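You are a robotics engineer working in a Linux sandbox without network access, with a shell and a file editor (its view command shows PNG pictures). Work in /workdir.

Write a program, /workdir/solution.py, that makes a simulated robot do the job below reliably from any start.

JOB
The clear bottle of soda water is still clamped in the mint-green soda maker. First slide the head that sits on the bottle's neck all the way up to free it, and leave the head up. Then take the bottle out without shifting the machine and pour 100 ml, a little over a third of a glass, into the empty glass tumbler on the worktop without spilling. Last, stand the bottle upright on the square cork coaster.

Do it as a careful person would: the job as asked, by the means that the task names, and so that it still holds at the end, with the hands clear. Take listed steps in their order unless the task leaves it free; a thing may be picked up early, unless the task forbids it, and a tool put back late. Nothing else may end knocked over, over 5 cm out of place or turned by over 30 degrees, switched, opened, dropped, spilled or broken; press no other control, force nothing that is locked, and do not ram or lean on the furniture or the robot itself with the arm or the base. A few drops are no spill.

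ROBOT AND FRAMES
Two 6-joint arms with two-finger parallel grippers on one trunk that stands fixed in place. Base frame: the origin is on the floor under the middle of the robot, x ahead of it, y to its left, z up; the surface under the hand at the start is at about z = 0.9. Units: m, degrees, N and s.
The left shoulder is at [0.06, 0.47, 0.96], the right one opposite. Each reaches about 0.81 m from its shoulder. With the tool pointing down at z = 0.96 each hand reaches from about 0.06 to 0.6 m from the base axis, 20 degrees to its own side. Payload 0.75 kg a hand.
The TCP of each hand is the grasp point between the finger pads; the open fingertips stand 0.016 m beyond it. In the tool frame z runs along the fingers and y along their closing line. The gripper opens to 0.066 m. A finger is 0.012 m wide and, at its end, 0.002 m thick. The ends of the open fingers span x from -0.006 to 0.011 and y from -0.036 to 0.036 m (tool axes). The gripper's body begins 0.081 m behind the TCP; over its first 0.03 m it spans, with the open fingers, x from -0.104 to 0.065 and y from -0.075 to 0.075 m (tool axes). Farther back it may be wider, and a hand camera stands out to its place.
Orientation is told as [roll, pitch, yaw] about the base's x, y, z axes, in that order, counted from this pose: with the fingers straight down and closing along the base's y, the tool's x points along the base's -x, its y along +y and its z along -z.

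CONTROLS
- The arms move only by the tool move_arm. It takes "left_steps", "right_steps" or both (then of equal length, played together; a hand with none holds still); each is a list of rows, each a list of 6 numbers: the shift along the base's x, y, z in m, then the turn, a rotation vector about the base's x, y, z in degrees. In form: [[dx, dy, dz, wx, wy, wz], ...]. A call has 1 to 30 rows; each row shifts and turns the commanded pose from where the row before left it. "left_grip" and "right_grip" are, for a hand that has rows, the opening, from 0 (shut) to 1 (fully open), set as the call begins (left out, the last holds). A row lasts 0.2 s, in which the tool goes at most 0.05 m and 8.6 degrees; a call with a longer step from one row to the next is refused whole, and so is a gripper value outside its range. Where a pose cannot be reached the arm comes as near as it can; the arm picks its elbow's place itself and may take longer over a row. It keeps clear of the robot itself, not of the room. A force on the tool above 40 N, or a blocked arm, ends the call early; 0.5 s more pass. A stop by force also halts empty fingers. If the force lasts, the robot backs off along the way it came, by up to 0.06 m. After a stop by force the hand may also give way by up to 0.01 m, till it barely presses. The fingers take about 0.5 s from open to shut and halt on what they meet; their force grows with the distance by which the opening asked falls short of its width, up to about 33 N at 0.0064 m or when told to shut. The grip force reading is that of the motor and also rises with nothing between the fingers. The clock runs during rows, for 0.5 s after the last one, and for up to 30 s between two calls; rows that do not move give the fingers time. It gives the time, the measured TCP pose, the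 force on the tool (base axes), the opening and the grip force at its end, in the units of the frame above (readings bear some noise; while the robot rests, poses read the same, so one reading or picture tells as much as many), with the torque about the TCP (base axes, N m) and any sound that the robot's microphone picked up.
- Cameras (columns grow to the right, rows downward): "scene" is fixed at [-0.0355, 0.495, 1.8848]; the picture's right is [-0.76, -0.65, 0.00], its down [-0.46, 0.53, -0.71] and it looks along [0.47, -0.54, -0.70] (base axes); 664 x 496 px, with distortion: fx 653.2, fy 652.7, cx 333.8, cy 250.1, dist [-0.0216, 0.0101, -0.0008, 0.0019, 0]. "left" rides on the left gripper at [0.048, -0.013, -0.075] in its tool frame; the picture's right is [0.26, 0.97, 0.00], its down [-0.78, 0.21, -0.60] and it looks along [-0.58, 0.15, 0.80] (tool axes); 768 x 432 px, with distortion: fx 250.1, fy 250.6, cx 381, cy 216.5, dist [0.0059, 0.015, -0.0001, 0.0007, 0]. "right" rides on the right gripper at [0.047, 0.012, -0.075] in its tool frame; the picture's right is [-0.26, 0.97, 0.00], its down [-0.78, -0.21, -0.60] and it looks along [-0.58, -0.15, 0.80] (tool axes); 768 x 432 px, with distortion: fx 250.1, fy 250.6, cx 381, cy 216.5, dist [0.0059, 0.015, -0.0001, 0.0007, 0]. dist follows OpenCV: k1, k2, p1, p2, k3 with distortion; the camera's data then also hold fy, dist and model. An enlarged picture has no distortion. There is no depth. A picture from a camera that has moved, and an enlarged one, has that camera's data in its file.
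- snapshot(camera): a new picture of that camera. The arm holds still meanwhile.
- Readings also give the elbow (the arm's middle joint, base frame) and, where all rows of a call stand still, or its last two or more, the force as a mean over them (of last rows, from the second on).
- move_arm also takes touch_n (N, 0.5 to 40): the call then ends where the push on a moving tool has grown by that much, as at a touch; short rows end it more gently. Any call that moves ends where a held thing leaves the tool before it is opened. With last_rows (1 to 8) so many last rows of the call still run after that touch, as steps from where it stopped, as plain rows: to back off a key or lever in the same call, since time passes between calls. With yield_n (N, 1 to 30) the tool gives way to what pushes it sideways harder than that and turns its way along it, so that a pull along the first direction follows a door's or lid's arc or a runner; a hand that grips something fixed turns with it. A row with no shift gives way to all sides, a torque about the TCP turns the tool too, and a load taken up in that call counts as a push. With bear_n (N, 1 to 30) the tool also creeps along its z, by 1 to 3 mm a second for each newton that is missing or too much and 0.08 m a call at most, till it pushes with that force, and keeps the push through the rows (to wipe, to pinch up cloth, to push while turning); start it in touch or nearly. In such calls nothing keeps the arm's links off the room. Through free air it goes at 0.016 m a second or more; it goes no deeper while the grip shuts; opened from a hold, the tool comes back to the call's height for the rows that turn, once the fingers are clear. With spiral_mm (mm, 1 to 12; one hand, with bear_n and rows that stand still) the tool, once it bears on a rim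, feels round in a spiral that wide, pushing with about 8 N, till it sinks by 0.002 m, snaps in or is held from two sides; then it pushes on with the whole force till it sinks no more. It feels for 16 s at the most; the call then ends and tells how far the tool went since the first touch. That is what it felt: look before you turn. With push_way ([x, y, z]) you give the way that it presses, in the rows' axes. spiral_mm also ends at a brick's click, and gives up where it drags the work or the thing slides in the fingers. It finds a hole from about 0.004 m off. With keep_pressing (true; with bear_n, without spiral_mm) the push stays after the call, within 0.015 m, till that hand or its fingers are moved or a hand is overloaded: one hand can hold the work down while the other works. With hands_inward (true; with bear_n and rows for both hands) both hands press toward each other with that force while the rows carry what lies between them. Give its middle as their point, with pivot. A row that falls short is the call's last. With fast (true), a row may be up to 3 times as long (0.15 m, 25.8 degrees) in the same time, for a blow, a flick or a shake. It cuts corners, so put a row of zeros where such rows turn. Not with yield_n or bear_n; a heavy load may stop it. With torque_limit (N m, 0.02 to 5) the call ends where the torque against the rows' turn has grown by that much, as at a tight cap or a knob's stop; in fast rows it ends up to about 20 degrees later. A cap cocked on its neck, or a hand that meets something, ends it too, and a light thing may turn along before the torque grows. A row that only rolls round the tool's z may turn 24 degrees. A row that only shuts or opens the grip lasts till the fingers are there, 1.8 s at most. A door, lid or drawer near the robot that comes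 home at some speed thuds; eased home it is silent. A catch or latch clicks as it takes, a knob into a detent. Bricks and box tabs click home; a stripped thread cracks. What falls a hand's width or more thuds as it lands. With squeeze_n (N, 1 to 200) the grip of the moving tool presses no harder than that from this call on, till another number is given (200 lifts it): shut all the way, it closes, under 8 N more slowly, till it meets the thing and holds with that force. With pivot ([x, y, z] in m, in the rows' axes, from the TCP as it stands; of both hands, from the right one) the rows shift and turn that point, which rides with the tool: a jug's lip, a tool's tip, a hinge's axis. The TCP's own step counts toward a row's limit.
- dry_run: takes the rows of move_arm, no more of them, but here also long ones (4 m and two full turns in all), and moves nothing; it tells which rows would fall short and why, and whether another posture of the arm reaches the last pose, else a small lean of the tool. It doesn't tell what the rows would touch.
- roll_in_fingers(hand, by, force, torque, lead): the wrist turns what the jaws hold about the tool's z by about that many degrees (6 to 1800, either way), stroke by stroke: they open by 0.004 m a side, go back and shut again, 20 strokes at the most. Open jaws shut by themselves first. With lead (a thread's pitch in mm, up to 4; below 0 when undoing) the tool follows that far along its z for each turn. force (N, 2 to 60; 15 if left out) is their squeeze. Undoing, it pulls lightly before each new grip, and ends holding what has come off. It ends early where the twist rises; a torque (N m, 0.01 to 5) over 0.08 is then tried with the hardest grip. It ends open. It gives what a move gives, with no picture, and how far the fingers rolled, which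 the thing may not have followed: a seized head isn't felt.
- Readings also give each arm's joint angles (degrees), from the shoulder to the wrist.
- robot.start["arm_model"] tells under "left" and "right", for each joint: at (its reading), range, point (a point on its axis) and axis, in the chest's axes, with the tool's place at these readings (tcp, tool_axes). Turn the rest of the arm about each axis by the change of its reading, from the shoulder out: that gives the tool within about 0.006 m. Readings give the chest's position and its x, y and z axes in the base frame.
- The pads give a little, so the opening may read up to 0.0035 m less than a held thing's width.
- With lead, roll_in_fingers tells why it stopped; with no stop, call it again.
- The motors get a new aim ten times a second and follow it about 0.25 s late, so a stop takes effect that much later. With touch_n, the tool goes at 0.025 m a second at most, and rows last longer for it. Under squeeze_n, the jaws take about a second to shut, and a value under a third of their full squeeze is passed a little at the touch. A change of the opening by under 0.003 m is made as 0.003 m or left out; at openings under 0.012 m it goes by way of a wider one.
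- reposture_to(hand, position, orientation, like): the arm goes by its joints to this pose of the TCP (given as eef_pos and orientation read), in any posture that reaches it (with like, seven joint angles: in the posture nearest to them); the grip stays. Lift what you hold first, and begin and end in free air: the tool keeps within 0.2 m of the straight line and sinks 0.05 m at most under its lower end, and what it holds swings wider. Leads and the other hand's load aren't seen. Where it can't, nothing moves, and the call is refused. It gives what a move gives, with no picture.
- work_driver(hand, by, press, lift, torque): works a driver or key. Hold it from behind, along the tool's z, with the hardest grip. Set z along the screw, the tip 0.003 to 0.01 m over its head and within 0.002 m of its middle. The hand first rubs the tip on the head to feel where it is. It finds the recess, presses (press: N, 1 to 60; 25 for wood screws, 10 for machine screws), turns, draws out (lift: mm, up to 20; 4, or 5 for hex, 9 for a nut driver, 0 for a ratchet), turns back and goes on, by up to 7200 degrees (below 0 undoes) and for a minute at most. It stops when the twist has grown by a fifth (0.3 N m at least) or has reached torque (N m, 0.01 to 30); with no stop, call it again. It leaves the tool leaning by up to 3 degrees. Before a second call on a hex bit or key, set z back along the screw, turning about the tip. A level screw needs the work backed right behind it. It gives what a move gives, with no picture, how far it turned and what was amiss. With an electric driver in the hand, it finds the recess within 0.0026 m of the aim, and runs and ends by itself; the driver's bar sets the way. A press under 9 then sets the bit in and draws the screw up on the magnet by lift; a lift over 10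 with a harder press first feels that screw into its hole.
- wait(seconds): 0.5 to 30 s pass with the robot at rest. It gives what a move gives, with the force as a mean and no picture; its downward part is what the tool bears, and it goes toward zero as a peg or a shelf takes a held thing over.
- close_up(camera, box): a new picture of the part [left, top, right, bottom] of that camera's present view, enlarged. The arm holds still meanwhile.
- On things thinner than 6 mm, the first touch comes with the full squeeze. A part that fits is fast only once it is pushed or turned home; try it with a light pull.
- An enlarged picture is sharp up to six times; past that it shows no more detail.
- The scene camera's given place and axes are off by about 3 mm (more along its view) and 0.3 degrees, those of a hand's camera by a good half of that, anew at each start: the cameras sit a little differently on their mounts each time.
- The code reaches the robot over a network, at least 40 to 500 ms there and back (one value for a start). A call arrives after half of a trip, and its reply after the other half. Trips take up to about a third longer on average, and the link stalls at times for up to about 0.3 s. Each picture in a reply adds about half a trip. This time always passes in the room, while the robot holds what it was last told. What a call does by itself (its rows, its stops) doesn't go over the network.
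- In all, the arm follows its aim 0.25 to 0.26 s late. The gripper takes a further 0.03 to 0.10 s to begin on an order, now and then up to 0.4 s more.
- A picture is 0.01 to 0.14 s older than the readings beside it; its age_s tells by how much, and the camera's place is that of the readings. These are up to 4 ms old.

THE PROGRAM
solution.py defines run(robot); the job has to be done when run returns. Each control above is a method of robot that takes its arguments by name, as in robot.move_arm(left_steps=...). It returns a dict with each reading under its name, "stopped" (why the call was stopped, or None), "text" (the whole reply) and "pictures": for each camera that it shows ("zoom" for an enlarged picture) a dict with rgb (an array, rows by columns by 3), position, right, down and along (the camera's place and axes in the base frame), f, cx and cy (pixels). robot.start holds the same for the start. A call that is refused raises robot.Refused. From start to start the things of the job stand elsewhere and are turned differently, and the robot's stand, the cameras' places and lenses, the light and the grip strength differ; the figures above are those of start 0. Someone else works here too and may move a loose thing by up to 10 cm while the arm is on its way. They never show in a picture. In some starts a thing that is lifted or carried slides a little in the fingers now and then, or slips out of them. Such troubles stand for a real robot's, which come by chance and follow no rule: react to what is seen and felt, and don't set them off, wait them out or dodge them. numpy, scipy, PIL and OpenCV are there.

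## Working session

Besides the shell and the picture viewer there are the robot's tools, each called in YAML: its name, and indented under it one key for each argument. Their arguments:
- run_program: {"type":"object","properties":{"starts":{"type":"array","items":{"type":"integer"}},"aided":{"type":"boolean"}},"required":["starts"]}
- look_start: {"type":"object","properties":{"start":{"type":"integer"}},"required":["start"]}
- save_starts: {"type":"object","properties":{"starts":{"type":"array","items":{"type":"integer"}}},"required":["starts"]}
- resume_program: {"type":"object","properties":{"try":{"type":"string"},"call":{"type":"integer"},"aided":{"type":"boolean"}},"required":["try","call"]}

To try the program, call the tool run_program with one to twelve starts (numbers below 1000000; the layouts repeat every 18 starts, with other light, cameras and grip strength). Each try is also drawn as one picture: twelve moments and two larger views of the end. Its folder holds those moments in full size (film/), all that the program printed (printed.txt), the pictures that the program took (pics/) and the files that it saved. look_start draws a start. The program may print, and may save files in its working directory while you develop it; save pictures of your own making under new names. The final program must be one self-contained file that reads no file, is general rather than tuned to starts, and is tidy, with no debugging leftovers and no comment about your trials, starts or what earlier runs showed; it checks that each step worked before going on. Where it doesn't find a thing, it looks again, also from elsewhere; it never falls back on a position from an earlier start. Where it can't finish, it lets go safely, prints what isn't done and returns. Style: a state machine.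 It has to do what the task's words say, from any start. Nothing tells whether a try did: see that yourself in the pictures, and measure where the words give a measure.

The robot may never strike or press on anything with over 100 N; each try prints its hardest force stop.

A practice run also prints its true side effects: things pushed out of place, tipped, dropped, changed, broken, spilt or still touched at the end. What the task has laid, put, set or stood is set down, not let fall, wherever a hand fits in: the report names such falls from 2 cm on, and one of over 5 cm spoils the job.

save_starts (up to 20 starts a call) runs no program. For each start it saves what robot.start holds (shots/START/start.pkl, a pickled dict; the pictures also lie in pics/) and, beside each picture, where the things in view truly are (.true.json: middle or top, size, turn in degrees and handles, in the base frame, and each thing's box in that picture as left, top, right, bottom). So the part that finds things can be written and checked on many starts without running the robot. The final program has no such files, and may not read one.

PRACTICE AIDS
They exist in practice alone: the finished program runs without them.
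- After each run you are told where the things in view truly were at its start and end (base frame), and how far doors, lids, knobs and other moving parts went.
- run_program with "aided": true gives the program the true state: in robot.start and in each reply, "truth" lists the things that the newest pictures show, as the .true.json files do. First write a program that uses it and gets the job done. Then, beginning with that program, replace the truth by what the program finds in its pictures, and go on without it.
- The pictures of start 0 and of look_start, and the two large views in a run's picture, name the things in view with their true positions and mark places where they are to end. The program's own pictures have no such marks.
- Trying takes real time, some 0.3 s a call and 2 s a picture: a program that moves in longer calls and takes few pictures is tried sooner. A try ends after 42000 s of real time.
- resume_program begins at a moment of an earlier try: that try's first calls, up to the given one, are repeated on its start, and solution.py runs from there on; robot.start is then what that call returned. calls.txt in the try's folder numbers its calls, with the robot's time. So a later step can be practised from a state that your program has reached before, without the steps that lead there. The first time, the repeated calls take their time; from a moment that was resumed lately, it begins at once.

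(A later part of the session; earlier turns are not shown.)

```bash
cd /workdir; cat dev/job.py
```

```text
PORTION = 100.0             # ml
FIRST_TILT = 72.0           # degrees; no water runs yet, and from here on the wrist alone tilts the bottle
LAST_TILT = 105.0           # degrees; the bottle is empty
YIELD = 20.0                # ml that leave the bottle for each degree of tilt
SLIDE_LIMIT = 0.003         # after a longer slide in the fingers the bottle is gripped anew
HOMES = {'left': (np.array([0.28, 0.29, 1.17]), tool_axes(-20, 25, 180)),
         'right': (np.array([0.33, -0.33, 1.19]), tool_axes(0, 30, 180))}


def level_posture(arm, point, swing):
    """A rough posture for a level hand at this point, turned outward from the arm's own bearing."""
    azimuth = arm.bearing(point) - arm.sign * swing / 2
    return np.array([-azimuth, 0, 110, -120, 50, -50.0]) if arm.sign > 0 else np.array([azimuth, 0, 110, 115, -60, 60.0])


def apart(a, b):
    return np.linalg.norm((a - b)[:2])


class Job:
    """The state machine. Each state is a method that does one step, checks it and names the next state."""

    def __init__(self, robot):
        self.robot = robot
        self.left, self.right = Arm(robot, 'left'), Arm(robot, 'right')
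        self.scene = Cam(robot.start['pictures']['scene'])
        self.worktop = self.machine = self.tumbler = self.coaster = None
        self.views = []
        self.bottle = None                  # its foot, while it stands outside the machine
        self.holder = self.hold = None      # the arm that has the bottle, and how
        self.azimuth = 0.0                  # of the hand that pours
        self.tilt = self.furthest = FIRST_TILT
        self.poured = 0.0
        self.head_up = self.taken_out = self.filled = self.placed = False
        self.mishaps = 0

    # Looking

    def zoom(self, point, half):
        """An enlarged scene picture that reaches so far above and below this point."""
        return Cam(self.robot.close_up(camera='scene', box=box_around(self.scene, point, half))['pictures']['zoom'])

    def pictures_of(self, point, hands):
        """Ever more pictures of this place: from above and these hands, from the other hands, from elsewhere."""
        cams = [self.zoom(point + 0.05 * UP, 0.16)] + [arm.look(self.worktop) for arm in hands]
        yield cams
        cams += [arm.look(self.worktop) for arm in (self.left, self.right) if arm not in hands]
        yield cams
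        free = [arm for arm in (self.left, self.right) if arm is not self.holder]
        for arm in free:
            self.go_home(arm)
        yield cams[1:] + [self.zoom(point + 0.05 * UP, 0.2)] + [arm.look(self.worktop) for arm in free]

    def places(self, near=None):
        """Spots of the worktop where a loose thing can stand, all or those near a point."""
        spots = self.machine.at(lattice((-0.22, -0.75, 0), (0.1, 0.1, 0), 0.005))
        local = (spots - self.machine.origin) @ self.machine.axes
        keep = (local[:, 0] < BASE[0][0] - 0.025) | (local[:, 1] < BASE[0][1] - 0.025)
        return spots[keep if near is None else keep & (np.linalg.norm((spots - near)[:, :2], axis=1) < 0.15)]

    def locate(self, name, near, hands=()):
        """Where the tumbler, the coaster or the standing bottle is now."""
        places = self.places(near)
        if name == 'tumbler' and self.bottle is not None:
            places = places[np.linalg.norm(places - self.bottle, axis=1) > 0.06]
        for cams in self.pictures_of(near, hands):
            place, quality = find_coaster(cams, places) if name == 'coaster' else find_vessel(cams, BOTTLE if name == 'bottle' else TUMBLER, places)
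            note('locate', name, len(cams), place, round(quality, 2), place is not None and ((place - near) * 1000).round(1))
            if quality > (0.5 if name == 'coaster' else 0.6):
                return place
        raise Halt(f'the {name} is not to be seen')

    def head_lift(self):
        """How far the head stands above its lowest place, or None if that cannot be seen."""
        cams = [self.zoom(self.machine.at([0, -0.05, 0.27]), 0.12), self.left.look(self.worktop)]
        fits = [fit_machine(cams, Machine(*self.machine.pose[:3], lift), free=(0, 1, 2, 3)) for lift in np.linspace(0, HEAD_TRAVEL, 5)]
        machine, agreeing = max(fits, key=lambda fit: fit[1][2])
        note('head_lift', machine.pose, agreeing, [(round(m.lift, 4), a[2]) for m, a in fits])
        return machine.lift if agreeing[2] >= 15 and agreeing[1] >= 20 else None

    # Planning

    def room(self, points):
        """How far these points are from the machine and from the row of appliances that begins beside it."""
        local = (points - self.machine.origin) @ self.machine.axes
        beside = np.maximum.reduce([0.025 - local[:, 0], local[:, 1] + 0.2, local[:, 2] - 0.25])
        return min(machine_distance(points, self.machine), beside.min())

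    def clearance(self, pose, hold=None):
        """How far the hand, and the bottle in it, are from the things on the worktop."""
        points = hand_points(pose, hold)
        vessels = [(self.tumbler, TUMBLER)] + ([] if self.bottle is None else [(self.bottle, BOTTLE)])
        return min(self.room(points), *(cylinder_distance(points, foot, *shape.max(0)) for foot, shape in vessels))

    def travel(self, arm, goal):
        """Joint angles along the lowest way to this pose that keeps clear, or None."""
        begin, hold = arm.pose(), self.hold if arm is self.holder else None
        margin = min(0.02, self.clearance(begin, hold) - 0.003, self.clearance(goal, hold) - 0.003)
        for height, back in itertools.product((0, 0.245, 0.305), (0, 0.03, 0.06)):
            over = [(np.r_[p[0] - back, p[1], max(p[2], TABLE_Z + height)], R) for p, R in (begin, goal)]
            path = arm.path((over if height or back else []) + [goal])
            if path is not None and all(self.clearance(arm.pose(q), hold) >= margin for q in path):
                note('travel', arm.side, height, back, round(margin, 3))
                return path
        return None

    def move(self, arm, goal, within=None):
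        path = self.travel(arm, goal)
        if path is None:
            raise Halt(f'the {arm.side} hand finds no clear way')
        arm.follow(path)
        if within is not None:
            arm.settle(path[-1], within)

    def go_home(self, arm):
        if np.linalg.norm(arm.pose()[0] - HOMES[arm.side][0]) > 0.02:
            self.move(arm, HOMES[arm.side])

    def neck_pose(self, arm, foot):
        """The clearance and the pose in which this arm best holds the neck of a bottle that stands there."""
        options = []
        for swing in range(20, 61, 10):
            R = tool_axes(arm.bearing(foot) + arm.sign * swing, 0, 180)
            pose = foot + GRIP_HEIGHT * UP - GRIP_SHORT * R[:, 2], R
            q = arm.solve(*pose, level_posture(arm, foot, swing))
            if q is not None and q[2] > 35:
                options.append((min(self.clearance(pose), 0.035) - abs(swing - 30) * 1e-4 - max(60 - q[2], 0) * 6e-4, pose))
        return max(options, key=lambda option: option[0], default=(-1, None))

    def parking_place(self):
        """A bare spot of the worktop that both hands reach."""
        options = []
        for local in itertools.product((-0.145, -0.125, -0.1), np.arange(-0.5, -0.03, 0.02), (0,)):
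            foot = self.machine.at(local)
            room = min(apart(foot, self.tumbler) - 0.072, apart(foot, self.coaster) - 0.09, self.room(foot + BOTTLE_POINTS))
            if room > 0.02 and self.worktop.bare(foot, 0.05):
                room = min(room, self.neck_pose(self.left, foot)[0], self.neck_pose(self.right, foot)[0])
                options.append((room - 0.02 * abs(foot[1] - 0.02), room, foot))
        _, room, foot = max(options, key=lambda option: option[0], default=(0, 0, None))
        if room < 0.008:
            raise Halt('there is no free place to hand the bottle over')
        return foot

    def steadying_posture(self):
        """The right arm's posture with its fingertips on the column's top, beside the gas button."""
        tip = self.machine.at([-0.0295, -0.139, 0.335])
        for dip in range(20, -12, -2):
            R = tool_axes(self.right.bearing(tip), dip, 166)
            q = self.right.solve(tip - 0.016 * R[:, 2], R, np.array([50, 40, 50, 0, 30, 160.0]))
            if q is not None and q[2] > 19:
                return q
        raise Halt('the right hand cannot reach the machine to steady it')

    def pouring_pose(self, azimuth, tilt):
        """The tool pose with the bottle tilted so far to the left, its neck coming down over the tumbler's rim."""
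        tilts = (0, 30, 55, FIRST_TILT)
        before, above = np.interp(tilt, tilts, (0.106, 0.084, 0.043, 0.026)), np.interp(tilt, tilts, (0.09, 0.081, 0.062, 0.044))
        neck = self.tumbler + (TUMBLER[-1, 0] + above) * UP - before * heading(azimuth + 90)
        return self.hold.pose(neck, turn(heading(azimuth), -tilt) @ tool_axes(azimuth, 0, 180), GRIP_HEIGHT * UP)

    def pouring_azimuths(self):
        """The directions in which the right hand can pour, those with more room and a bent elbow first."""
        right, options = self.right, []
        for azimuth in range(-40, 51, 10):
            swing = right.bearing(self.tumbler) - azimuth
            poses = [self.pouring_pose(azimuth, tilt) for tilt in (0, 30, 55, FIRST_TILT, LAST_TILT)]
            seed = right.solve(*poses[0], level_posture(right, poses[0][0], swing)) if swing > 20 else None
            path = None if seed is None else right.path(poses[1:], seed=seed, spin=8)
            if path is not None and -92 < min(q[4] for q in path) and max(q[4] for q in path) < -12:
                room = min(self.room(hand_points(right.pose(q), self.hold)) for q in path)
                if room > 0.008:
                    options.append((min(room, 0.025) - 4e-4 * max(60 - min(q[2] for q in path), 0) - 1e-4 * abs(azimuth), azimuth))
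        note('azimuths', [(round(merit, 4), azimuth) for merit, azimuth in sorted(options, reverse=True)])
        return [azimuth for _, azimuth in sorted(options, reverse=True)]

    def watch_tumbler(self):
        """Put the left hand where its camera sees the tumbler from the side, past the right hand."""
        height, reach = 0.17, 0.26
        for azimuth in (-35, -25, -45, -15, -55, -5, -65):
            R = tool_axes(azimuth, np.degrees(np.arctan2(height - 0.03, reach)) - 17, 180)
            eye = self.tumbler + height * UP - reach * heading(azimuth)
            if azimuth < self.azimuth - 22 and machine_distance(np.linspace(eye, self.tumbler, 20), self.machine) > 0.028:
                path = self.travel(self.left, (eye - R @ [0.048, -0.013, -0.075], R))
                if path is not None and path[-1][4] > 15:
                    note('watch', azimuth, path[-1].round())
                    self.left.follow(path)
                    return
        raise Halt('the left hand cannot get a view of the tumbler')

    # Handling the head and the bottle

    def push_head_up(self):
        """Lift the head from beneath with one finger, by turning the wrist; tells how far it was felt to rise."""
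        left, machine = self.left, self.machine
        R = tool_axes(machine.pose[2] - 12, -2, 270)
        ahead = R[:, 2]
        p = machine.at([-0.012, -0.055, 0.248 + machine.lift])
        left.go((p - 0.08 * ahead, R), within=0.002)
        left.go((p, R), step=0.01, within=0.0015)
        left.go((p + 0.005 * UP, R), step=0.005, free=False)
        wrist, seed = p + 0.005 * UP - 0.2 * ahead, left.q

        def finger():
            tcp, axes = left.pose()
            return (tcp + 0.016 * axes[:, 2])[2] - 0.033 * abs(axes[2, 1]) - TABLE_Z - HEAD[0][2]

        def posture(rise):
            axes = turn(np.cross(ahead, UP), np.degrees(rise / 0.218)) @ R
            q = left.solve(wrist + 0.2 * axes[:, 2], axes, seed)
            if q is None:
                raise Halt('the left wrist cannot turn far enough')
            return q
        way = np.sign(posture(0.03) - posture(0)) * [0, 0, 0, 1, 1, 1]
        try:
            left.bear(posture(0), 13, way)
            offset = np.clip(finger() - machine.lift, -0.004, 0.001)
            log(left, 'preload %.1f' % (finger() * 1000))
            rise, trail = 0.0, []
            for count in range(16):
                rest = HEAD_TRAVEL + 0.001 + offset - finger()
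                trail.append((rise, rest))
                stalled = rest < 0.008 and any(rise - before > 0.0035 and was - rest < 0.001 for before, was in trail)
                if rest < 0.0002 or stalled or rise > 0.08:
                    break
                step = np.clip(rest - 0.004 if rest > 0.008 else 0.7 * rest, 0.0013, 0.006 if count < 2 else 0.014)
                left.send([left.aim_for(posture(rise + step * t)) for t in eased(step / 0.003)])
                rise += step
                log(left, 'rise %.1f finger %.1f' % (rise * 1000, finger() * 1000))
            return finger() - offset
        finally:
            top = left.q
            left.bear(top, 0, -way, 6)
            p, axes = left.pose(top)
            left.go((p - 0.007 * UP, axes), step=0.005, free=False)
            left.go((p - 0.007 * UP - 0.09 * axes[:, 2], axes), step=0.015)
            log(left, 'back')

    def pick(self, arm, pose, foot, height):
        """Grip the neck in this pose and lift the bottle; if it slides, put it down and grip anew."""
        for _ in range(4):
            arm.go(pose, step=0.01, within=0.0012)
            log(arm, 'at neck', *pose)
            arm.grip(0.0, 6)
            if not 0.028 < arm.gap < 0.042:
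                raise Halt("the fingers did not shut on the bottle's neck")
            self.holder, self.hold, self.bottle = arm, Hold(arm.pose(), foot, arm.gap), None
            arm.load, arm.load_place = BOTTLE_WEIGHT, self.hold.foot + self.hold.axes @ (0.05 * UP)
            log(arm, 'shut', *pose)
            arm.go((arm.pose()[0] + height * UP, pose[1]), step=0.005)
            log(arm, 'lift')
            if self.slide() < SLIDE_LIMIT:
                return
            self.let_go(foot, pose[1])
        raise Halt('the bottle keeps sliding in the fingers')

    def slide(self):
        """How far the bottle has slid down since it was gripped; the hold is brought up to date."""
        arm, hold = self.holder, self.hold
        if arm.gap < 0.02:
            raise Halt('the bottle has slipped out of the fingers')
        if hold.gap - arm.gap > 0.0007:
            p, R = arm.pose()
            mouth, quality = find_mouth(arm.close_up_of(p + R @ [0.014, 0, 0], 0.025), (p, R))
            expected = hold.foot + hold.axes @ (BOTTLE[-1, 0] * UP)
            further = max(expected[0] - mouth[0], 0) if quality > 0.25 else 2.5 * (hold.gap - arm.gap)
            note('slide', (mouth * 1000).round(1), round(quality, 2), (expected * 1000).round(1), hold.gap, arm.gap, further)
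            hold.foot, hold.slid, hold.gap = hold.foot - further * hold.axes[:, 2], hold.slid + further, arm.gap
        return hold.slid

    def release(self):
        arm = self.holder
        arm.load, arm.load_place = 0.0, np.zeros(3)
        self.holder = self.hold = None
        arm.grip(1.0, 5)

    def let_go(self, foot, R):
        """Lower the bottle till it stands there, and open the fingers."""
        arm, pose = self.holder, self.hold.pose(foot, R)
        path = arm.path([pose], step=0.005)
        if path is None:
            raise Halt(f'the {arm.side} hand cannot lower the bottle')
        arm.follow(path, free=False)
        log(arm, 'touch', *pose)
        arm.bear(path[-1], 0, arm.way, 4)
        self.release()
        log(arm, 'open', *pose)

    def hover(self, foot):
        """Carry the bottle to just above this place; tells the tool's axes there."""
        _, pose = self.neck_pose(self.holder, foot)
        if pose is None:
            raise Halt(f'the {self.holder.side} hand does not reach the place for the bottle')
        self.slide()
        self.move(self.holder, self.hold.pose(foot + 0.018 * UP, pose[1]), within=0.002)
        log(self.holder, 'hover')
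        return pose[1]

    def set_down(self, foot, axes):
        arm = self.holder
        self.slide()
        self.let_go(foot, axes)
        self.bottle = foot
        p, R = arm.pose()
        arm.go((p + 0.06 * UP - 0.02 * R[:, 2], R), step=0.015)
        self.go_home(arm)

    def tilt_to(self, tilt, rate, rest=0):
        change, self.tilt = tilt - self.tilt, tilt
        self.right.roll(-change, rate, rest)

    def glimpse(self):
        return self.left.close_up_of(self.tumbler + 0.06 * UP, 0.075)

    def trickle(self, gauge):
        """Tilt on in steps, so that the flow dies down as the level in the tumbler nears the portion."""
        gain, flowing, gap = 0.0, False, self.right.gap
        while self.poured + 0.3 * gain < PORTION - 4:
            if self.tilt > LAST_TILT:
                raise Halt('no more water comes')
            if abs(self.right.gap - gap) > 0.003:
                raise Halt('the bottle has moved in the fingers')
            wanted = np.clip(0.55 * (PORTION - self.poured), 4, 30)
            self.tilt_to(self.tilt + np.clip(gain / YIELD + (wanted - gain) / 12, 0, 2.5), 1.0, 4)
            self.furthest = self.tilt
            seen = gauge.read(self.glimpse(), self.poured - 6, self.poured + 65)
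            if seen is None:
                gain = wanted if flowing else 0.0
                self.poured += gain
            else:
                gain, self.poured = max(seen - self.poured, 0), seen
                flowing |= gain > 3
            log(self.right, 'tilt %.2f seen %s poured %.1f' % (self.tilt, seen and round(seen, 1), self.poured))

    # States

    def survey(self):
        """Find the things, and calibrate both arms against the worktop as the scene camera sees it."""
        left, right = self.left, self.right
        aside = np.array([-0.01, -0.02, 0.01]) * self.mishaps
        left.assume(aside + [0.28, 0.17, 1.18], tool_axes(-25, 30, 180), [70, -19, 110, -52, 53, -115])
        first, self.scene = self.scene, Cam(self.robot.snapshot(camera='scene')['pictures']['scene'])
        self.machine = find_machine([self.scene, first]) or find_machine([self.scene]) or find_machine([first])
        if self.machine is None:
            raise Halt('the soda maker is not to be seen')
        right.assume(aside + [0.33, -0.26, 1.18], tool_axes(60, 28, 180), [17, -32, 117, 49, 53, 122])
        above = [first, self.scene] + [self.zoom(self.machine.at([-0.08, y, 0]), 0.16) for y in (-0.15, -0.42)]
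        self.worktop = Worktop(above)
        near = [left.look(self.worktop), right.look(self.worktop)]
        left.assume(aside + [0.30, 0.05, 1.16], tool_axes(-30, 20, 230), [77, -4, 101, -69, 47, -160])
        near.append(left.look(self.worktop))
        left.assume(self.machine.at([-0.17, 0.03, 0.2]), tool_axes(-15, 3, 180), [55, -20, 140, -120, 45, -50])
        near.append(left.look(self.worktop))
        right.assume(aside + [0.33, -0.14, 1.2], tool_axes(25, 30, 90), [60, -15, 105, -40, 50, 130])
        near.append(right.look(self.worktop))
        note('calibration', left.errors[:6].round(1), right.errors[:6].round(1), [len(s[2]) for s in left.sightings], [len(s[2]) for s in right.sightings])
        if not left.sightings or not right.sightings:
            raise Halt("a hand's camera does not know the worktop again")
        self.views = above + near
        self.machine, _ = fit_machine(self.views, self.machine)
        tumbler, clear = find_vessel([self.scene] + near, TUMBLER, self.places())
        coaster, plain = find_coaster([self.scene] + near, self.places())
        note('things', self.machine.pose, tumbler, round(clear, 2), coaster, round(plain, 2))
        if clear < 0.55 or plain < 0.55:
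            raise Halt('the tumbler or the coaster is not to be seen')
        self.tumbler, self.coaster = tumbler, coaster
        return 'raise_head'

    def raise_head(self):
        """The right hand holds the light machine down while the left slides the head up."""
        right, on = self.right, self.steadying_posture()
        p, R = right.pose(on)
        right.assume(p - 0.09 * R[:, 2] + 0.02 * UP, R, on)
        near = right.q
        self.machine, _ = fit_machine(self.views + [right.look(self.worktop)], self.machine)
        on = self.steadying_posture()
        above = on - [0, 1.8, 0, 0, 0, 0]
        right.glide(above, grip=0.0)
        right.settle(above, 0.004)
        log(right, 'Rabove', *right.pose(above))
        try:
            right.glide(on, step=0.005, free=False)
            log(right, 'Ron', *right.pose(on))
            right.bear(on, -8, [0, 1, 0, 0, 0, 0], 10)
            log(right, 'Rpress', *right.pose(on))
            felt = self.push_head_up()
        finally:
            right.bear(on, 0, [0, -1, 0, 0, 0, 0], 8)
            right.glide(above, step=0.005, free=False)
            log(right, 'Roff')
            right.glide(near)
            log(right, 'Rback')
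        seen = self.head_lift()
        lift = felt if seen is None else min(felt, seen)
        if lift < HEAD_TRAVEL - 0.005:
            self.machine = Machine(*self.machine.pose[:3], max(lift - 0.004, 0))
            raise Halt('the head is not all the way up')
        self.machine, self.head_up = Machine(*self.machine.pose[:3], HEAD_TRAVEL), True
        return 'take_out'

    def take_out(self):
        """The left hand lifts the bottle by its neck out of the seat and draws it forward."""
        left, right = self.left, self.right
        if right.q[4] > 0:
            home = right.solve(*HOMES['right'], np.array([45, 0, 110, 110, -60, 90.0]))
            right.glide(np.r_[(right.q[:3] + home[:3]) / 2, 0, -15, right.q[5]], step=0.04, spin=7)
            right.glide(home, step=0.04, spin=7, grip=1.0)
            right.look(self.worktop)
        neck = self.machine.at([0, 0, SEAT_HEIGHT + GRIP_HEIGHT])
        R = tool_axes(max(self.machine.pose[2] - 15, left.bearing(neck) + 20), 0, 180)
        ahead = R[:, 2]
        left.go((neck - 0.11 * ahead, R), within=0.002)
        self.machine, agreeing = fit_machine([left.look(self.worktop), self.zoom(neck, 0.17)], self.machine)
        note('machine', self.machine.pose, agreeing)
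        if agreeing.sum() < 40:
            raise Halt('the soda maker is not where it stood')
        foot = self.machine.at([0, 0, SEAT_HEIGHT])
        self.pick(left, (foot + GRIP_HEIGHT * UP, R), foot, 0.022)
        ways = [(left.pose()[0] - length * ahead, R) for length in (0.135, 0.11, 0.085)]
        left.go(max(ways, key=lambda pose: min(self.clearance(pose, self.hold), 0.012)), step=0.0125)
        log(left, 'out')
        self.taken_out = True
        return 'park'

    def park(self):
        """Stand the bottle on a free spot, for the right hand to take it."""
        self.go_home(self.right if self.holder is self.left else self.left)
        self.tumbler = self.locate('tumbler', self.tumbler)
        self.coaster = self.locate('coaster', self.coaster)
        foot = self.parking_place()
        note('park', foot)
        self.set_down(foot, self.hover(foot))
        return 'pick_up'

    def pick_up(self):
        """Take the standing bottle by its neck, with the right hand if that reaches it."""
        self.bottle = self.locate('bottle', self.bottle)
        self.tumbler = self.locate('tumbler', self.tumbler)
        arm = self.right if self.neck_pose(self.right, self.bottle)[0] > 0.003 else self.left
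        room, pose = self.neck_pose(arm, self.bottle)
        if room < 0.003:
            raise Halt('no hand reaches the bottle')
        p, R = pose
        self.move(arm, (p + 0.05 * UP - 0.05 * R[:, 2], R), within=0.003)
        before, self.bottle = self.bottle, self.locate('bottle', self.bottle, [arm])
        if apart(before, self.bottle) > 0.015 or np.linalg.norm(arm.pose()[0] - p) > 0.1:
            raise Halt('the bottle is not where it stood')
        foot = np.r_[self.bottle[:2], TABLE_Z + COASTER_HEIGHT * (apart(self.bottle, self.coaster) < COASTER_SIDE / 2)]
        p = foot + GRIP_HEIGHT * UP - GRIP_SHORT * R[:, 2]
        arm.go((p - 0.03 * R[:, 2] + 0.003 * UP, R), step=0.015)
        self.pick(arm, (p, R), foot, 0.02)
        return self.next_state()

    def aim(self):
        """Bring the upright bottle beside the tumbler, and the left camera to where it sees the level."""
        self.go_home(self.left)
        self.tumbler = self.locate('tumbler', self.tumbler)
        for self.azimuth in self.pouring_azimuths():
            path = self.travel(self.right, self.pouring_pose(self.azimuth, 0))
            if path is not None:
                break
        else:
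            raise Halt('the right hand cannot bring the bottle over the tumbler')
        self.right.follow(path)
        log(self.right, 'beside', *self.pouring_pose(self.azimuth, 0))
        if self.slide() > SLIDE_LIMIT:
            return 'park'
        self.watch_tumbler()
        before, self.tumbler = self.tumbler, self.locate('tumbler', self.tumbler, [self.left])
        if apart(before, self.tumbler) > 0.015 or apart(self.left.pose()[0], HOMES['left'][0]) < 0.02:
            raise Halt('the tumbler is not where it stood')
        return 'pour'

    def pour(self):
        """Pour while the left camera reads the level; check it at rest, and top up if it falls short."""
        right = self.right
        try:
            self.tilt = FIRST_TILT
            right.go(*[self.pouring_pose(self.azimuth, tilt) for tilt in (30, 55, FIRST_TILT)], spin=4, within=0.003)
            log(right, 'tilted', *self.pouring_pose(self.azimuth, FIRST_TILT))
            gauge = Gauge(self.glimpse(), self.tumbler)
            note('gauge', ((gauge.foot - self.tumbler) * 1000).round(1), round(gauge.quality, 2))
            keep_gauge(self, gauge)
            if gauge.quality < 0.2:
                raise Halt('the tumbler does not show under the bottle')
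            self.furthest = max(self.furthest - 6, FIRST_TILT)
            for _ in range(3):
                if self.furthest > self.tilt:
                    self.tilt_to(self.furthest, 1.5)
                self.trickle(gauge)
                self.tilt_to(self.tilt - 7, 3.0, 8)
                self.poured = gauge.read(self.glimpse(), self.poured - 25, self.poured + 40) or self.poured
                log(right, 'at rest %.1f' % self.poured)
                if self.poured > PORTION - 8:
                    break
            self.filled = True
        finally:
            if right.gap > 0.02:
                self.tilt_to(FIRST_TILT, 3.0)
                right.go(*[self.pouring_pose(self.azimuth, tilt) for tilt in (55, 30, 0)], spin=4)
                log(right, 'upright')
        return 'stand'

    def stand(self):
        """Stand the bottle on the coaster."""
        self.go_home(self.left)
        self.coaster = self.locate('coaster', self.coaster)
        axes = self.hover(self.coaster)
        before, self.coaster = self.coaster, self.locate('coaster', self.coaster)
        if apart(before, self.coaster) > 0.008:
            raise Halt('the coaster is not where it lay')
        self.set_down(self.coaster, axes)
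        return 'check'

    def check(self):
        """With both hands away, see that the bottle stands upright on the coaster."""
        self.bottle = self.locate('bottle', self.bottle, [self.right])
        self.coaster = self.locate('coaster', self.coaster, [self.right])
        if apart(self.bottle, self.coaster) > 0.02:
            raise Halt('the bottle does not stand on the coaster')
        self.placed = True
        return None

    def next_state(self):
        if self.coaster is None:
            return 'survey'
        if not self.head_up:
            return 'raise_head'
        if self.holder is None:
            return 'take_out' if self.bottle is None else 'pick_up'
        if self.holder is self.left:
            return 'park'
        return 'stand' if self.filled else 'aim'

    def recover(self):
        """After a mishap: see whether the bottle is still held, and draw the empty hands back."""
        arm = self.holder
        if arm is not None:
            arm.grip(0.0, 3)
            if arm.gap < 0.02:
                foot = np.r_[self.hold.points(arm.pose(), np.zeros(3))[:2], TABLE_Z]
                self.bottle = foot if apart(foot, self.machine.origin) > 0.03 else None
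                self.release()
        if self.head_up:
            for arm in (self.left, self.right):
                if arm is not self.holder and arm.q[4] * arm.sign > 0:
                    self.draw_back(arm)
        return self.next_state()

    def draw_back(self, arm):
        """Open this hand, back it away from the bottle and take it home."""
        arm.grip(1.0, 5)
        p, R = arm.pose()
        if apart(p, self.machine.origin if self.bottle is None else self.bottle) < 0.06:
            arm.go((p - 0.07 * R[:, 2], R), step=0.015)
        self.go_home(arm)

    def give_up(self):
        """Stand the bottle down where that is safe, and leave it."""
        self.recover()
        if self.holder is not None:
            self.coaster = self.locate('coaster', self.coaster)
            foot = self.coaster if self.holder is self.right else self.parking_place()
            self.set_down(foot, self.hover(foot))
        return None

    def report(self):
        steps = {'the head is not up': self.head_up,
                 'the bottle is not out of the machine': self.taken_out,
                 f'the tumbler holds {self.poured:.0f} ml instead of {PORTION:.0f}': self.filled and abs(self.poured - PORTION) < 15,
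                 'the bottle was not seen standing on the coaster': self.placed}
        missing = [text for text, done in steps.items() if not done]
        print('Not done: ' + '; '.join(missing) + '.' if missing else f'Done, with {self.poured:.0f} ml in the tumbler.')
```

```bash
cd /workdir; cat dev/base.py dev/arm.py dev/dbg.py
```

```text
import copy
import itertools
import time
import cv2
import numpy as np
from scipy.ndimage import map_coordinates, maximum_filter1d
from scipy.optimize import least_squares, minimize
from scipy.spatial.transform import Rotation as Rot

UP = np.array([0.0, 0.0, 1.0])
TOOL_DOWN = np.diag([-1.0, 1.0, -1.0])


class Halt(Exception):
    """A step cannot be done or did not work."""


def unit(v):
    v = np.asarray(v, float)
    return v / np.linalg.norm(v)


def turn(axis, degrees):
    return Rot.from_rotvec(unit(axis) * np.radians(degrees)).as_matrix()


def rotvec(R):
    return np.degrees(Rot.from_matrix(R).as_rotvec())


def heading(degrees):
    a = np.radians(degrees)
    return np.array([np.cos(a), np.sin(a), 0.0])


def tool_axes(azimuth, dip, roll=0.0):
    """Fingers point along the azimuth, dipped below level; roll 0 has the camera underneath."""
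    return turn(UP, azimuth) @ turn([0, 1, 0], dip - 90) @ TOOL_DOWN @ turn(UP, roll)


def from_rpy(rpy):
    return Rot.from_euler('xyz', rpy, degrees=True).as_matrix() @ TOOL_DOWN


class Kin:
    """Forward and inverse kinematics of one arm, over its six real joints."""

    def __init__(self, start, side):
        m = start['arm_model'][side]
        self.live = [i for i in range(7) if np.any(m['axis'][i])]
        self.at = np.array(m['at'], float)[self.live]
        self.range = np.array(m['range'], float)[self.live]
        self.point = np.array(m['point'], float)[self.live] + start['chest position']
        self.axis = np.array([unit(m['axis'][i]) for i in self.live])
        self.tcp = np.array(m['tcp'], float) + start['chest position']
        self.axes = Rot.from_matrix(np.array(m['tool_axes'], float).T).as_matrix()

    def chain(self, q):
        turns = Rot.from_rotvec(self.axis * np.radians(q - self.at)[:, None]).as_matrix()
        R, t, points, axes = np.eye(3), np.zeros(3), [], []
        for point, axis, Ri in zip(self.point, self.axis, turns):
            points.append(R @ point + t)
            axes.append(R @ axis)
            t = t + R @ (point - Ri @ point)
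            R = R @ Ri
        return R @ self.tcp + t, R @ self.axes, np.array(points), np.array(axes)

    def fk(self, q):
        return self.chain(q)[:2]

    def jacobian(self, q):
        p, _, points, axes = self.chain(q)
        return np.c_[np.cross(axes, p - points), axes].T

    def ik(self, p, R, seed):
        """The joint angles nearest to the seed that give this pose, or None."""
        q = np.array(seed, float)
        for _ in range(40):
            tcp, axes, points, lines = self.chain(q)
            e = np.r_[p - tcp, 0.2 * np.radians(rotvec(R @ axes.T))]
            if np.linalg.norm(e) < 2e-5:
                return q
            J = np.c_[np.cross(lines, tcp - points), 0.2 * lines].T
            dq = np.degrees(np.linalg.solve(J.T @ J + 1e-6 * np.eye(6), J.T @ e))
            q = np.clip(q + dq * min(1, 20 / np.abs(dq).max()), *self.range.T)
        return None


class Cam:
    def __init__(self, pic):
        self.rgb = pic.get('rgb')
        self.pos = np.array(pic['position'], float)
        u, _, vt = np.linalg.svd(np.array([pic['right'], pic['down'], pic['along']], float))
        self.R = u @ vt
        self.K = np.array([[pic['f'], 0, pic['cx']], [0, pic.get('fy', pic['f']), pic['cy']], [0, 0, 1.0]])
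        self.dist = np.array(pic.get('dist', np.zeros(5)), float)

    def project(self, P):
        d = (np.asarray(P, float) - self.pos) @ self.R.T
        z = np.maximum(d[..., 2], 1e-4)
        x, y = d[..., 0] / z, d[..., 1] / z
        k1, k2, p1, p2, k3 = self.dist
        r2 = np.minimum(x * x + y * y, 4.0)
        g = 1 + r2 * (k1 + r2 * (k2 + r2 * k3))
        xd = x * g + 2 * p1 * x * y + p2 * (r2 + 2 * x * x)
        yd = y * g + p1 * (r2 + 2 * y * y) + 2 * p2 * x * y
        return np.stack([self.K[0, 0] * xd + self.K[0, 2], self.K[1, 1] * yd + self.K[1, 2]], -1)

    def rays(self, uv):
        uv = np.asarray(uv, float)
        n = cv2.undistortPoints(uv.reshape(-1, 1, 2), self.K, self.dist).reshape(-1, 2)
        d = np.c_[n, np.ones(len(n))] @ self.R
        return (d / np.linalg.norm(d, axis=1, keepdims=True)).reshape(uv.shape[:-1] + (3,))

    def on_plane(self, uv, point, normal=UP):
        d = self.rays(uv)
        return self.pos + d * (((np.asarray(point, float) - self.pos) @ normal) / (d @ normal))[..., None]




def eased(length):
    """The share of a way that is done after each row, for a way of so many full steps."""
    count = int(length) + 1
    speeds = np.ones(count) if count < 3 else np.r_[0.25, 0.6, np.ones(count - 1), 0.6, 0.25]
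    return np.cumsum(speeds) / speeds.sum()


class Arm:
    """One arm, steered in the frame of the scene camera, with its joint errors and friction allowed for."""
    STIFFNESS = np.array([3.2, 3.2, 6.0, 2.0, 2.5, 1.0])    # N m for each degree that a joint is off its aim
    DRAG = np.array([0.15, 0.45, 0.28, 0.24, 0.22, 0.25])   # degrees by which an unloaded joint trails its aim
    SAG = np.array([0.0, 0.17, 0.13, 0.4, 0.3, 0.0])        # degrees for each N m of the arm's own weight

    def __init__(self, robot, side):
        self.robot, self.side = robot, side
        self.sign = 1 if side == 'left' else -1
        self.kin = Kin(robot.start, side)
        self.errors = np.zeros(15)          # joint offsets (6), base shift, camera shift, camera turn
        self.sightings = []
        self.trim = np.zeros((2, 6))        # learnt lead of each joint, going down and going up
        self.way = np.zeros(6)              # in which direction each joint last moved
        self.load = 0.0                     # N, downward
        self.load_place = np.zeros(3)       # where it acts, in the tool frame
        self.take(robot.start)
        self.aim = self.aim_for(self.q)
        self.camera, self.camera_q = Cam(robot.start['pictures'][side]), self.q

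    def take(self, reply):
        s = self.side
        self.reply = reply
        self.read = np.array(reply[s + '_eef_pos'], float), from_rpy(reply[s + '_orientation'])
        self.q = np.array(reply[s + '_joint angles'], float)[self.kin.live]
        self.gap = reply[s + '_finger_gap']
        self.force = np.array(reply.get(s + '_mean force', reply[s + '_contact_force']), float)
        return reply

    # Where the hand truly is

    def pose(self, q=None):
        p, R = self.kin.fk((self.q if q is None else q) + self.errors[:6])
        return p + self.errors[6:9], R

    def solve(self, p, R, seed=None):
        q = self.kin.ik(p - self.errors[6:9], R, (self.q if seed is None else seed) + self.errors[:6])
        if q is None:
            return None
        q = q - self.errors[:6]
        return q if np.all(q > self.kin.range[:, 0] + 3) and np.all(q < self.kin.range[:, 1] - 3) else None

    def bearing(self, p):
        """The azimuth of this point from the shoulder."""
        d = p - self.errors[6:9] - self.kin.point[1]
        return np.degrees(np.arctan2(d[1], d[0]))

    def corrected(self, cam, q, errors):
        (p0, R0), (p1, R1) = self.kin.fk(q), self.kin.fk(q + errors[:6])
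        change = R1 @ Rot.from_rotvec(np.radians(errors[12:])).as_matrix() @ R0.T
        place = p1 + change @ (cam.pos - p0) + errors[6:9] + R1 @ errors[9:12]
        return moved(cam, np.r_[place - cam.pos, Rot.from_matrix(change).as_rotvec()])

    def look(self, worktop):
        """A picture from the hand at its true place; where the worktop shows, it refines the calibration."""
        told = Cam(self.robot.snapshot(camera=self.side)['pictures'][self.side])
        found = worktop.locate(self.corrected(told, self.q, self.errors))
        if found is not None:
            self.sightings.append((told, self.q, found[1][::3], found[2][::3]))
            self.calibrate()
        return self.corrected(told, self.q, self.errors)

    def close_up_of(self, point, half):
        """An enlarged picture from the hand that reaches so far above and below this point."""
        cam = self.corrected(self.camera, self.camera_q, self.errors)
        (p0, R0), (p1, R1) = self.pose(self.camera_q), self.pose()
        box = box_around(cam, p0 + R0 @ R1.T @ (point - p1), half)
        told = Cam(self.robot.close_up(camera=self.side, box=box)['pictures']['zoom'])
        return self.corrected(told, self.q, self.errors)

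    def calibrate(self):
        spread = np.r_[[1.5, 1.5, 1.5, 3, 3, 3], [0.005] * 3, [0.002] * 3, [0.2] * 3]

        def misfit(x):
            terms = [(self.corrected(cam, q, x * spread).project(points) - uv).ravel() * 3 / np.sqrt(len(uv) + 10)
                     for cam, q, points, uv in self.sightings]
            return np.concatenate(terms + [x])
        self.errors = least_squares(misfit, self.errors / spread).x * spread

    # Moving

    def aim_for(self, q):
        """The pose that must be commanded for the joints to come to rest at q."""
        p, R, points, axes = self.kin.chain(q)

        def torque(force, place, joints=6):
            return np.einsum('ij,ij->i', np.cross(place - points, -force * UP), axes) * (np.arange(6) < joints)
        own = torque(8, (points[1] + points[2]) / 2, 2) + torque(7, (points[2] + points[4]) / 2, 3) + torque(9, 0.6 * points[4] + 0.4 * p)
        extra = torque(self.load, p + R @ self.load_place)
        drag = self.DRAG + 0.31 * np.abs(own + extra) / self.STIFFNESS
        trim = (self.trim[0] * (1 - self.way) + self.trim[1] * (1 + self.way)) / 2
        return self.kin.fk(q + self.way * drag - self.SAG * own - extra / self.STIFFNESS + trim)

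    def send(self, aims, grip=None, **options):
        """Play these commanded poses as rows."""
        rows, (p, R) = [], self.aim
        for p1, R1 in aims:
            row = np.r_[p1 - p, rotvec(R1 @ R.T)]
            parts = int(max(np.linalg.norm(row[:3]) / 0.049, np.linalg.norm(row[3:]) / 8.5)) + 1
            rows += [(row / parts).tolist()] * parts
            p, R = p1, R1
        if grip is not None:
            options[self.side + '_grip'] = grip
        for i in range(0, len(rows), 30):
            reply = self.take(self.robot.move_arm(**{self.side + '_steps': rows[i:i + 30]}, **options))
            if reply['stopped']:
                self.aim = self.read
                raise Halt(f"the {self.side} arm was stopped: {reply['stopped']}")
        self.aim = p, R

    def follow(self, path, free=True, **options):
        """Go through these joint angles, one a row; in free air the remaining error is learnt."""
        aims, last, start = [], self.q, self.q
        for q in path:
            self.way = np.where(np.abs(q - last) > (0.02 if aims else 0.12), np.sign(q - last), self.way)
            aims.append(self.aim_for(q))
            last = q
        self.send(aims, **options)
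        if free:
            went = (last - start) * self.way > 0.1
            self.trim[(self.way > 0).astype(int), range(6)] += 0.6 * went * np.clip(last - self.q, -1, 1)
            self.trim = np.clip(self.trim, -2.5, 2.5)

    def path(self, poses, seed=None, step=0.02, spin=5.0):
        """Joint angles along straight lines through these poses, easing in and out; None if out of reach."""
        q = self.q if seed is None else seed
        p, R = self.pose(q)
        knots, lengths = [(p, R)], [0.0]
        for p1, R1 in poses:
            lengths.append(lengths[-1] + 1e-6 + max(np.linalg.norm(p1 - p) / step, np.linalg.norm(rotvec(R1 @ R.T)) / spin))
            knots.append((p1, R1))
            p, R = p1, R1
        path = []
        for s in eased(lengths[-1]) * lengths[-1]:
            i = min(np.searchsorted(lengths, s), len(poses))
            (p0, R0), (p1, R1) = knots[i - 1], knots[i]
            t = (s - lengths[i - 1]) / (lengths[i] - lengths[i - 1])
            q1 = self.solve(p0 + t * (p1 - p0), Rot.from_rotvec(t * np.radians(rotvec(R1 @ R0.T))).as_matrix() @ R0, q)
            if q1 is None or np.abs(q1 - q).max() > 20:
                return None
            path.append(q1)
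            q = q1
        return path

    def go(self, *poses, step=0.02, spin=5.0, within=None, **options):
        path = self.path(poses, step=step, spin=spin)
        if path is None:
            raise Halt(f'the {self.side} arm cannot reach that way')
        self.follow(path, **options)
        if within is not None:
            self.settle(path[-1], within)

    def glide(self, q, step=0.02, spin=5.0, **options):
        """Go straight by the joints to a posture nearby."""
        (p0, R0), (p1, R1) = self.pose(), self.pose(q)
        length = max(np.linalg.norm(p1 - p0) / step, np.abs(q - self.q).max() / spin)
        self.follow([self.q + t * (q - self.q) for t in eased(length)], **options)

    def assume(self, p, R, like):
        """Glide to this pose, in the posture nearest to the given one."""
        q = self.solve(np.asarray(p, float), R, np.array(like, float))
        if q is None:
            raise Halt(f'the {self.side} arm cannot reach its outlook')
        self.glide(q, step=0.04, spin=7)

    def settle(self, q, within):
        for _ in range(4):
            if np.linalg.norm(self.pose()[0] - self.pose(q)[0]) < within:
                return
            self.follow([q, q])

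    def bear(self, q, load, way, rows=5):
        """Stay at q while the load and the joints' leads change over to these."""
        aims, before = [], (self.load, self.way)
        for t in np.linspace(0, 1, rows + 1)[1:]:
            self.load, self.way = before[0] + t * (load - before[0]), before[1] + t * (np.array(way) - before[1])
            aims.append(self.aim_for(q))
        self.send(aims)

    def roll(self, degrees, rate, rest=0):
        """Turn the last joint alone, by so many degrees a row, then keep still for some rows."""
        p, R = self.aim
        aims = [(p, R @ turn(UP, degrees * t)) for t in eased(abs(degrees) / rate)]
        self.send(aims + aims[-1:] * rest)

    def grip(self, opening, rows=4):
        self.send([self.aim] * rows, grip=opening)
import pickle,os
T0=os.times().elapsed
np.set_printoptions(suppress=True,precision=4,linewidth=200)
def log(A,tag,p=None,R=None):
    tp,tR=A.pose(); s=f"{tag}: t={A.reply['time_s']} p={tp.round(4)}"
    if p is not None: s+=f" err={((tp-p)*1000).round(1)}"
    if R is not None: s+=f" rot={rotvec(tR@R.T).round(1)}"
    s+=f" q={A.q.round(0)} gap={A.gap} F={A.force.round(0)}"
    for t in A.reply.get('truth',[]):
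        if t['name']=='soda bottle': s+=f" B={t['centre']} tilt={t['tilt']}"
        if t['name']=='tumbler': s+=f" T={t['centre'][:2]}"
        if t['name']=='soda maker head': s+=f" head={t['now']} {t['centre'][:2]}"
    note(s)
def note(*a):
    with open('log.txt','a') as f: print(*a,file=f)
TRUTH={}
def keep_gauge(job,gauge): pickle.dump((job.robot.n,vars(gauge),job.tumbler),open(f'gauge_{job.robot.n}.pkl','wb'))
class Counted:
    def __init__(self,robot,n=0): self._r=robot; self.n=n; self.start=robot.start; self.Refused=robot.Refused
    def __getattr__(self,k):
        f=getattr(self._r,k)
        def g(**kw):
            self.n+=1; r=f(**kw)
            if 'truth' in r: TRUTH.update({t['name']:t for t in r['truth']})
            return r
        return g
def keep(job,state):
    r=job.robot; job.robot=job.left.robot=job.right.robot=None
    views=job.views
    if state not in ('raise_head',): job.views=[]
    def plain(o):
        if isinstance(o,(Job,Arm,Kin,Cam,Worktop,Machine,Hold)): return ('obj',type(o).__name__,{k:plain(v) for k,v in vars(o).items()})
        if isinstance(o,list): return [plain(v) for v in o]
        if isinstance(o,tuple): return tuple(plain(v) for v in o)
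        return o
    holder=job.holder; job.holder=holder and holder.side
    pickle.dump((r.n,state,plain(job)),open(f'state_{r.n}_{state}.pkl','wb')); job.holder=holder; job.views=views
    job.robot=job.left.robot=job.right.robot=r; note('==',state,'call',r.n,'wall',round(os.times().elapsed-T0))
def restore(path,robot):
    n,state,d=pickle.load(open(path,'rb'))
    def build(o):
        if isinstance(o,tuple) and len(o)==3 and isinstance(o[0],str) and o[0]=='obj':
            c=globals()[o[1]]; x=c.__new__(c); x.__dict__.update({k:build(v) for k,v in o[2].items()}); return x
        if isinstance(o,list): return [build(v) for v in o]
        if isinstance(o,tuple): return tuple(build(v) for v in o)
        return o
    job=build(d); job.robot=job.left.robot=job.right.robot=robot and Counted(robot,n); job.holder=job.holder and getattr(job,job.holder)
    return job,state
```

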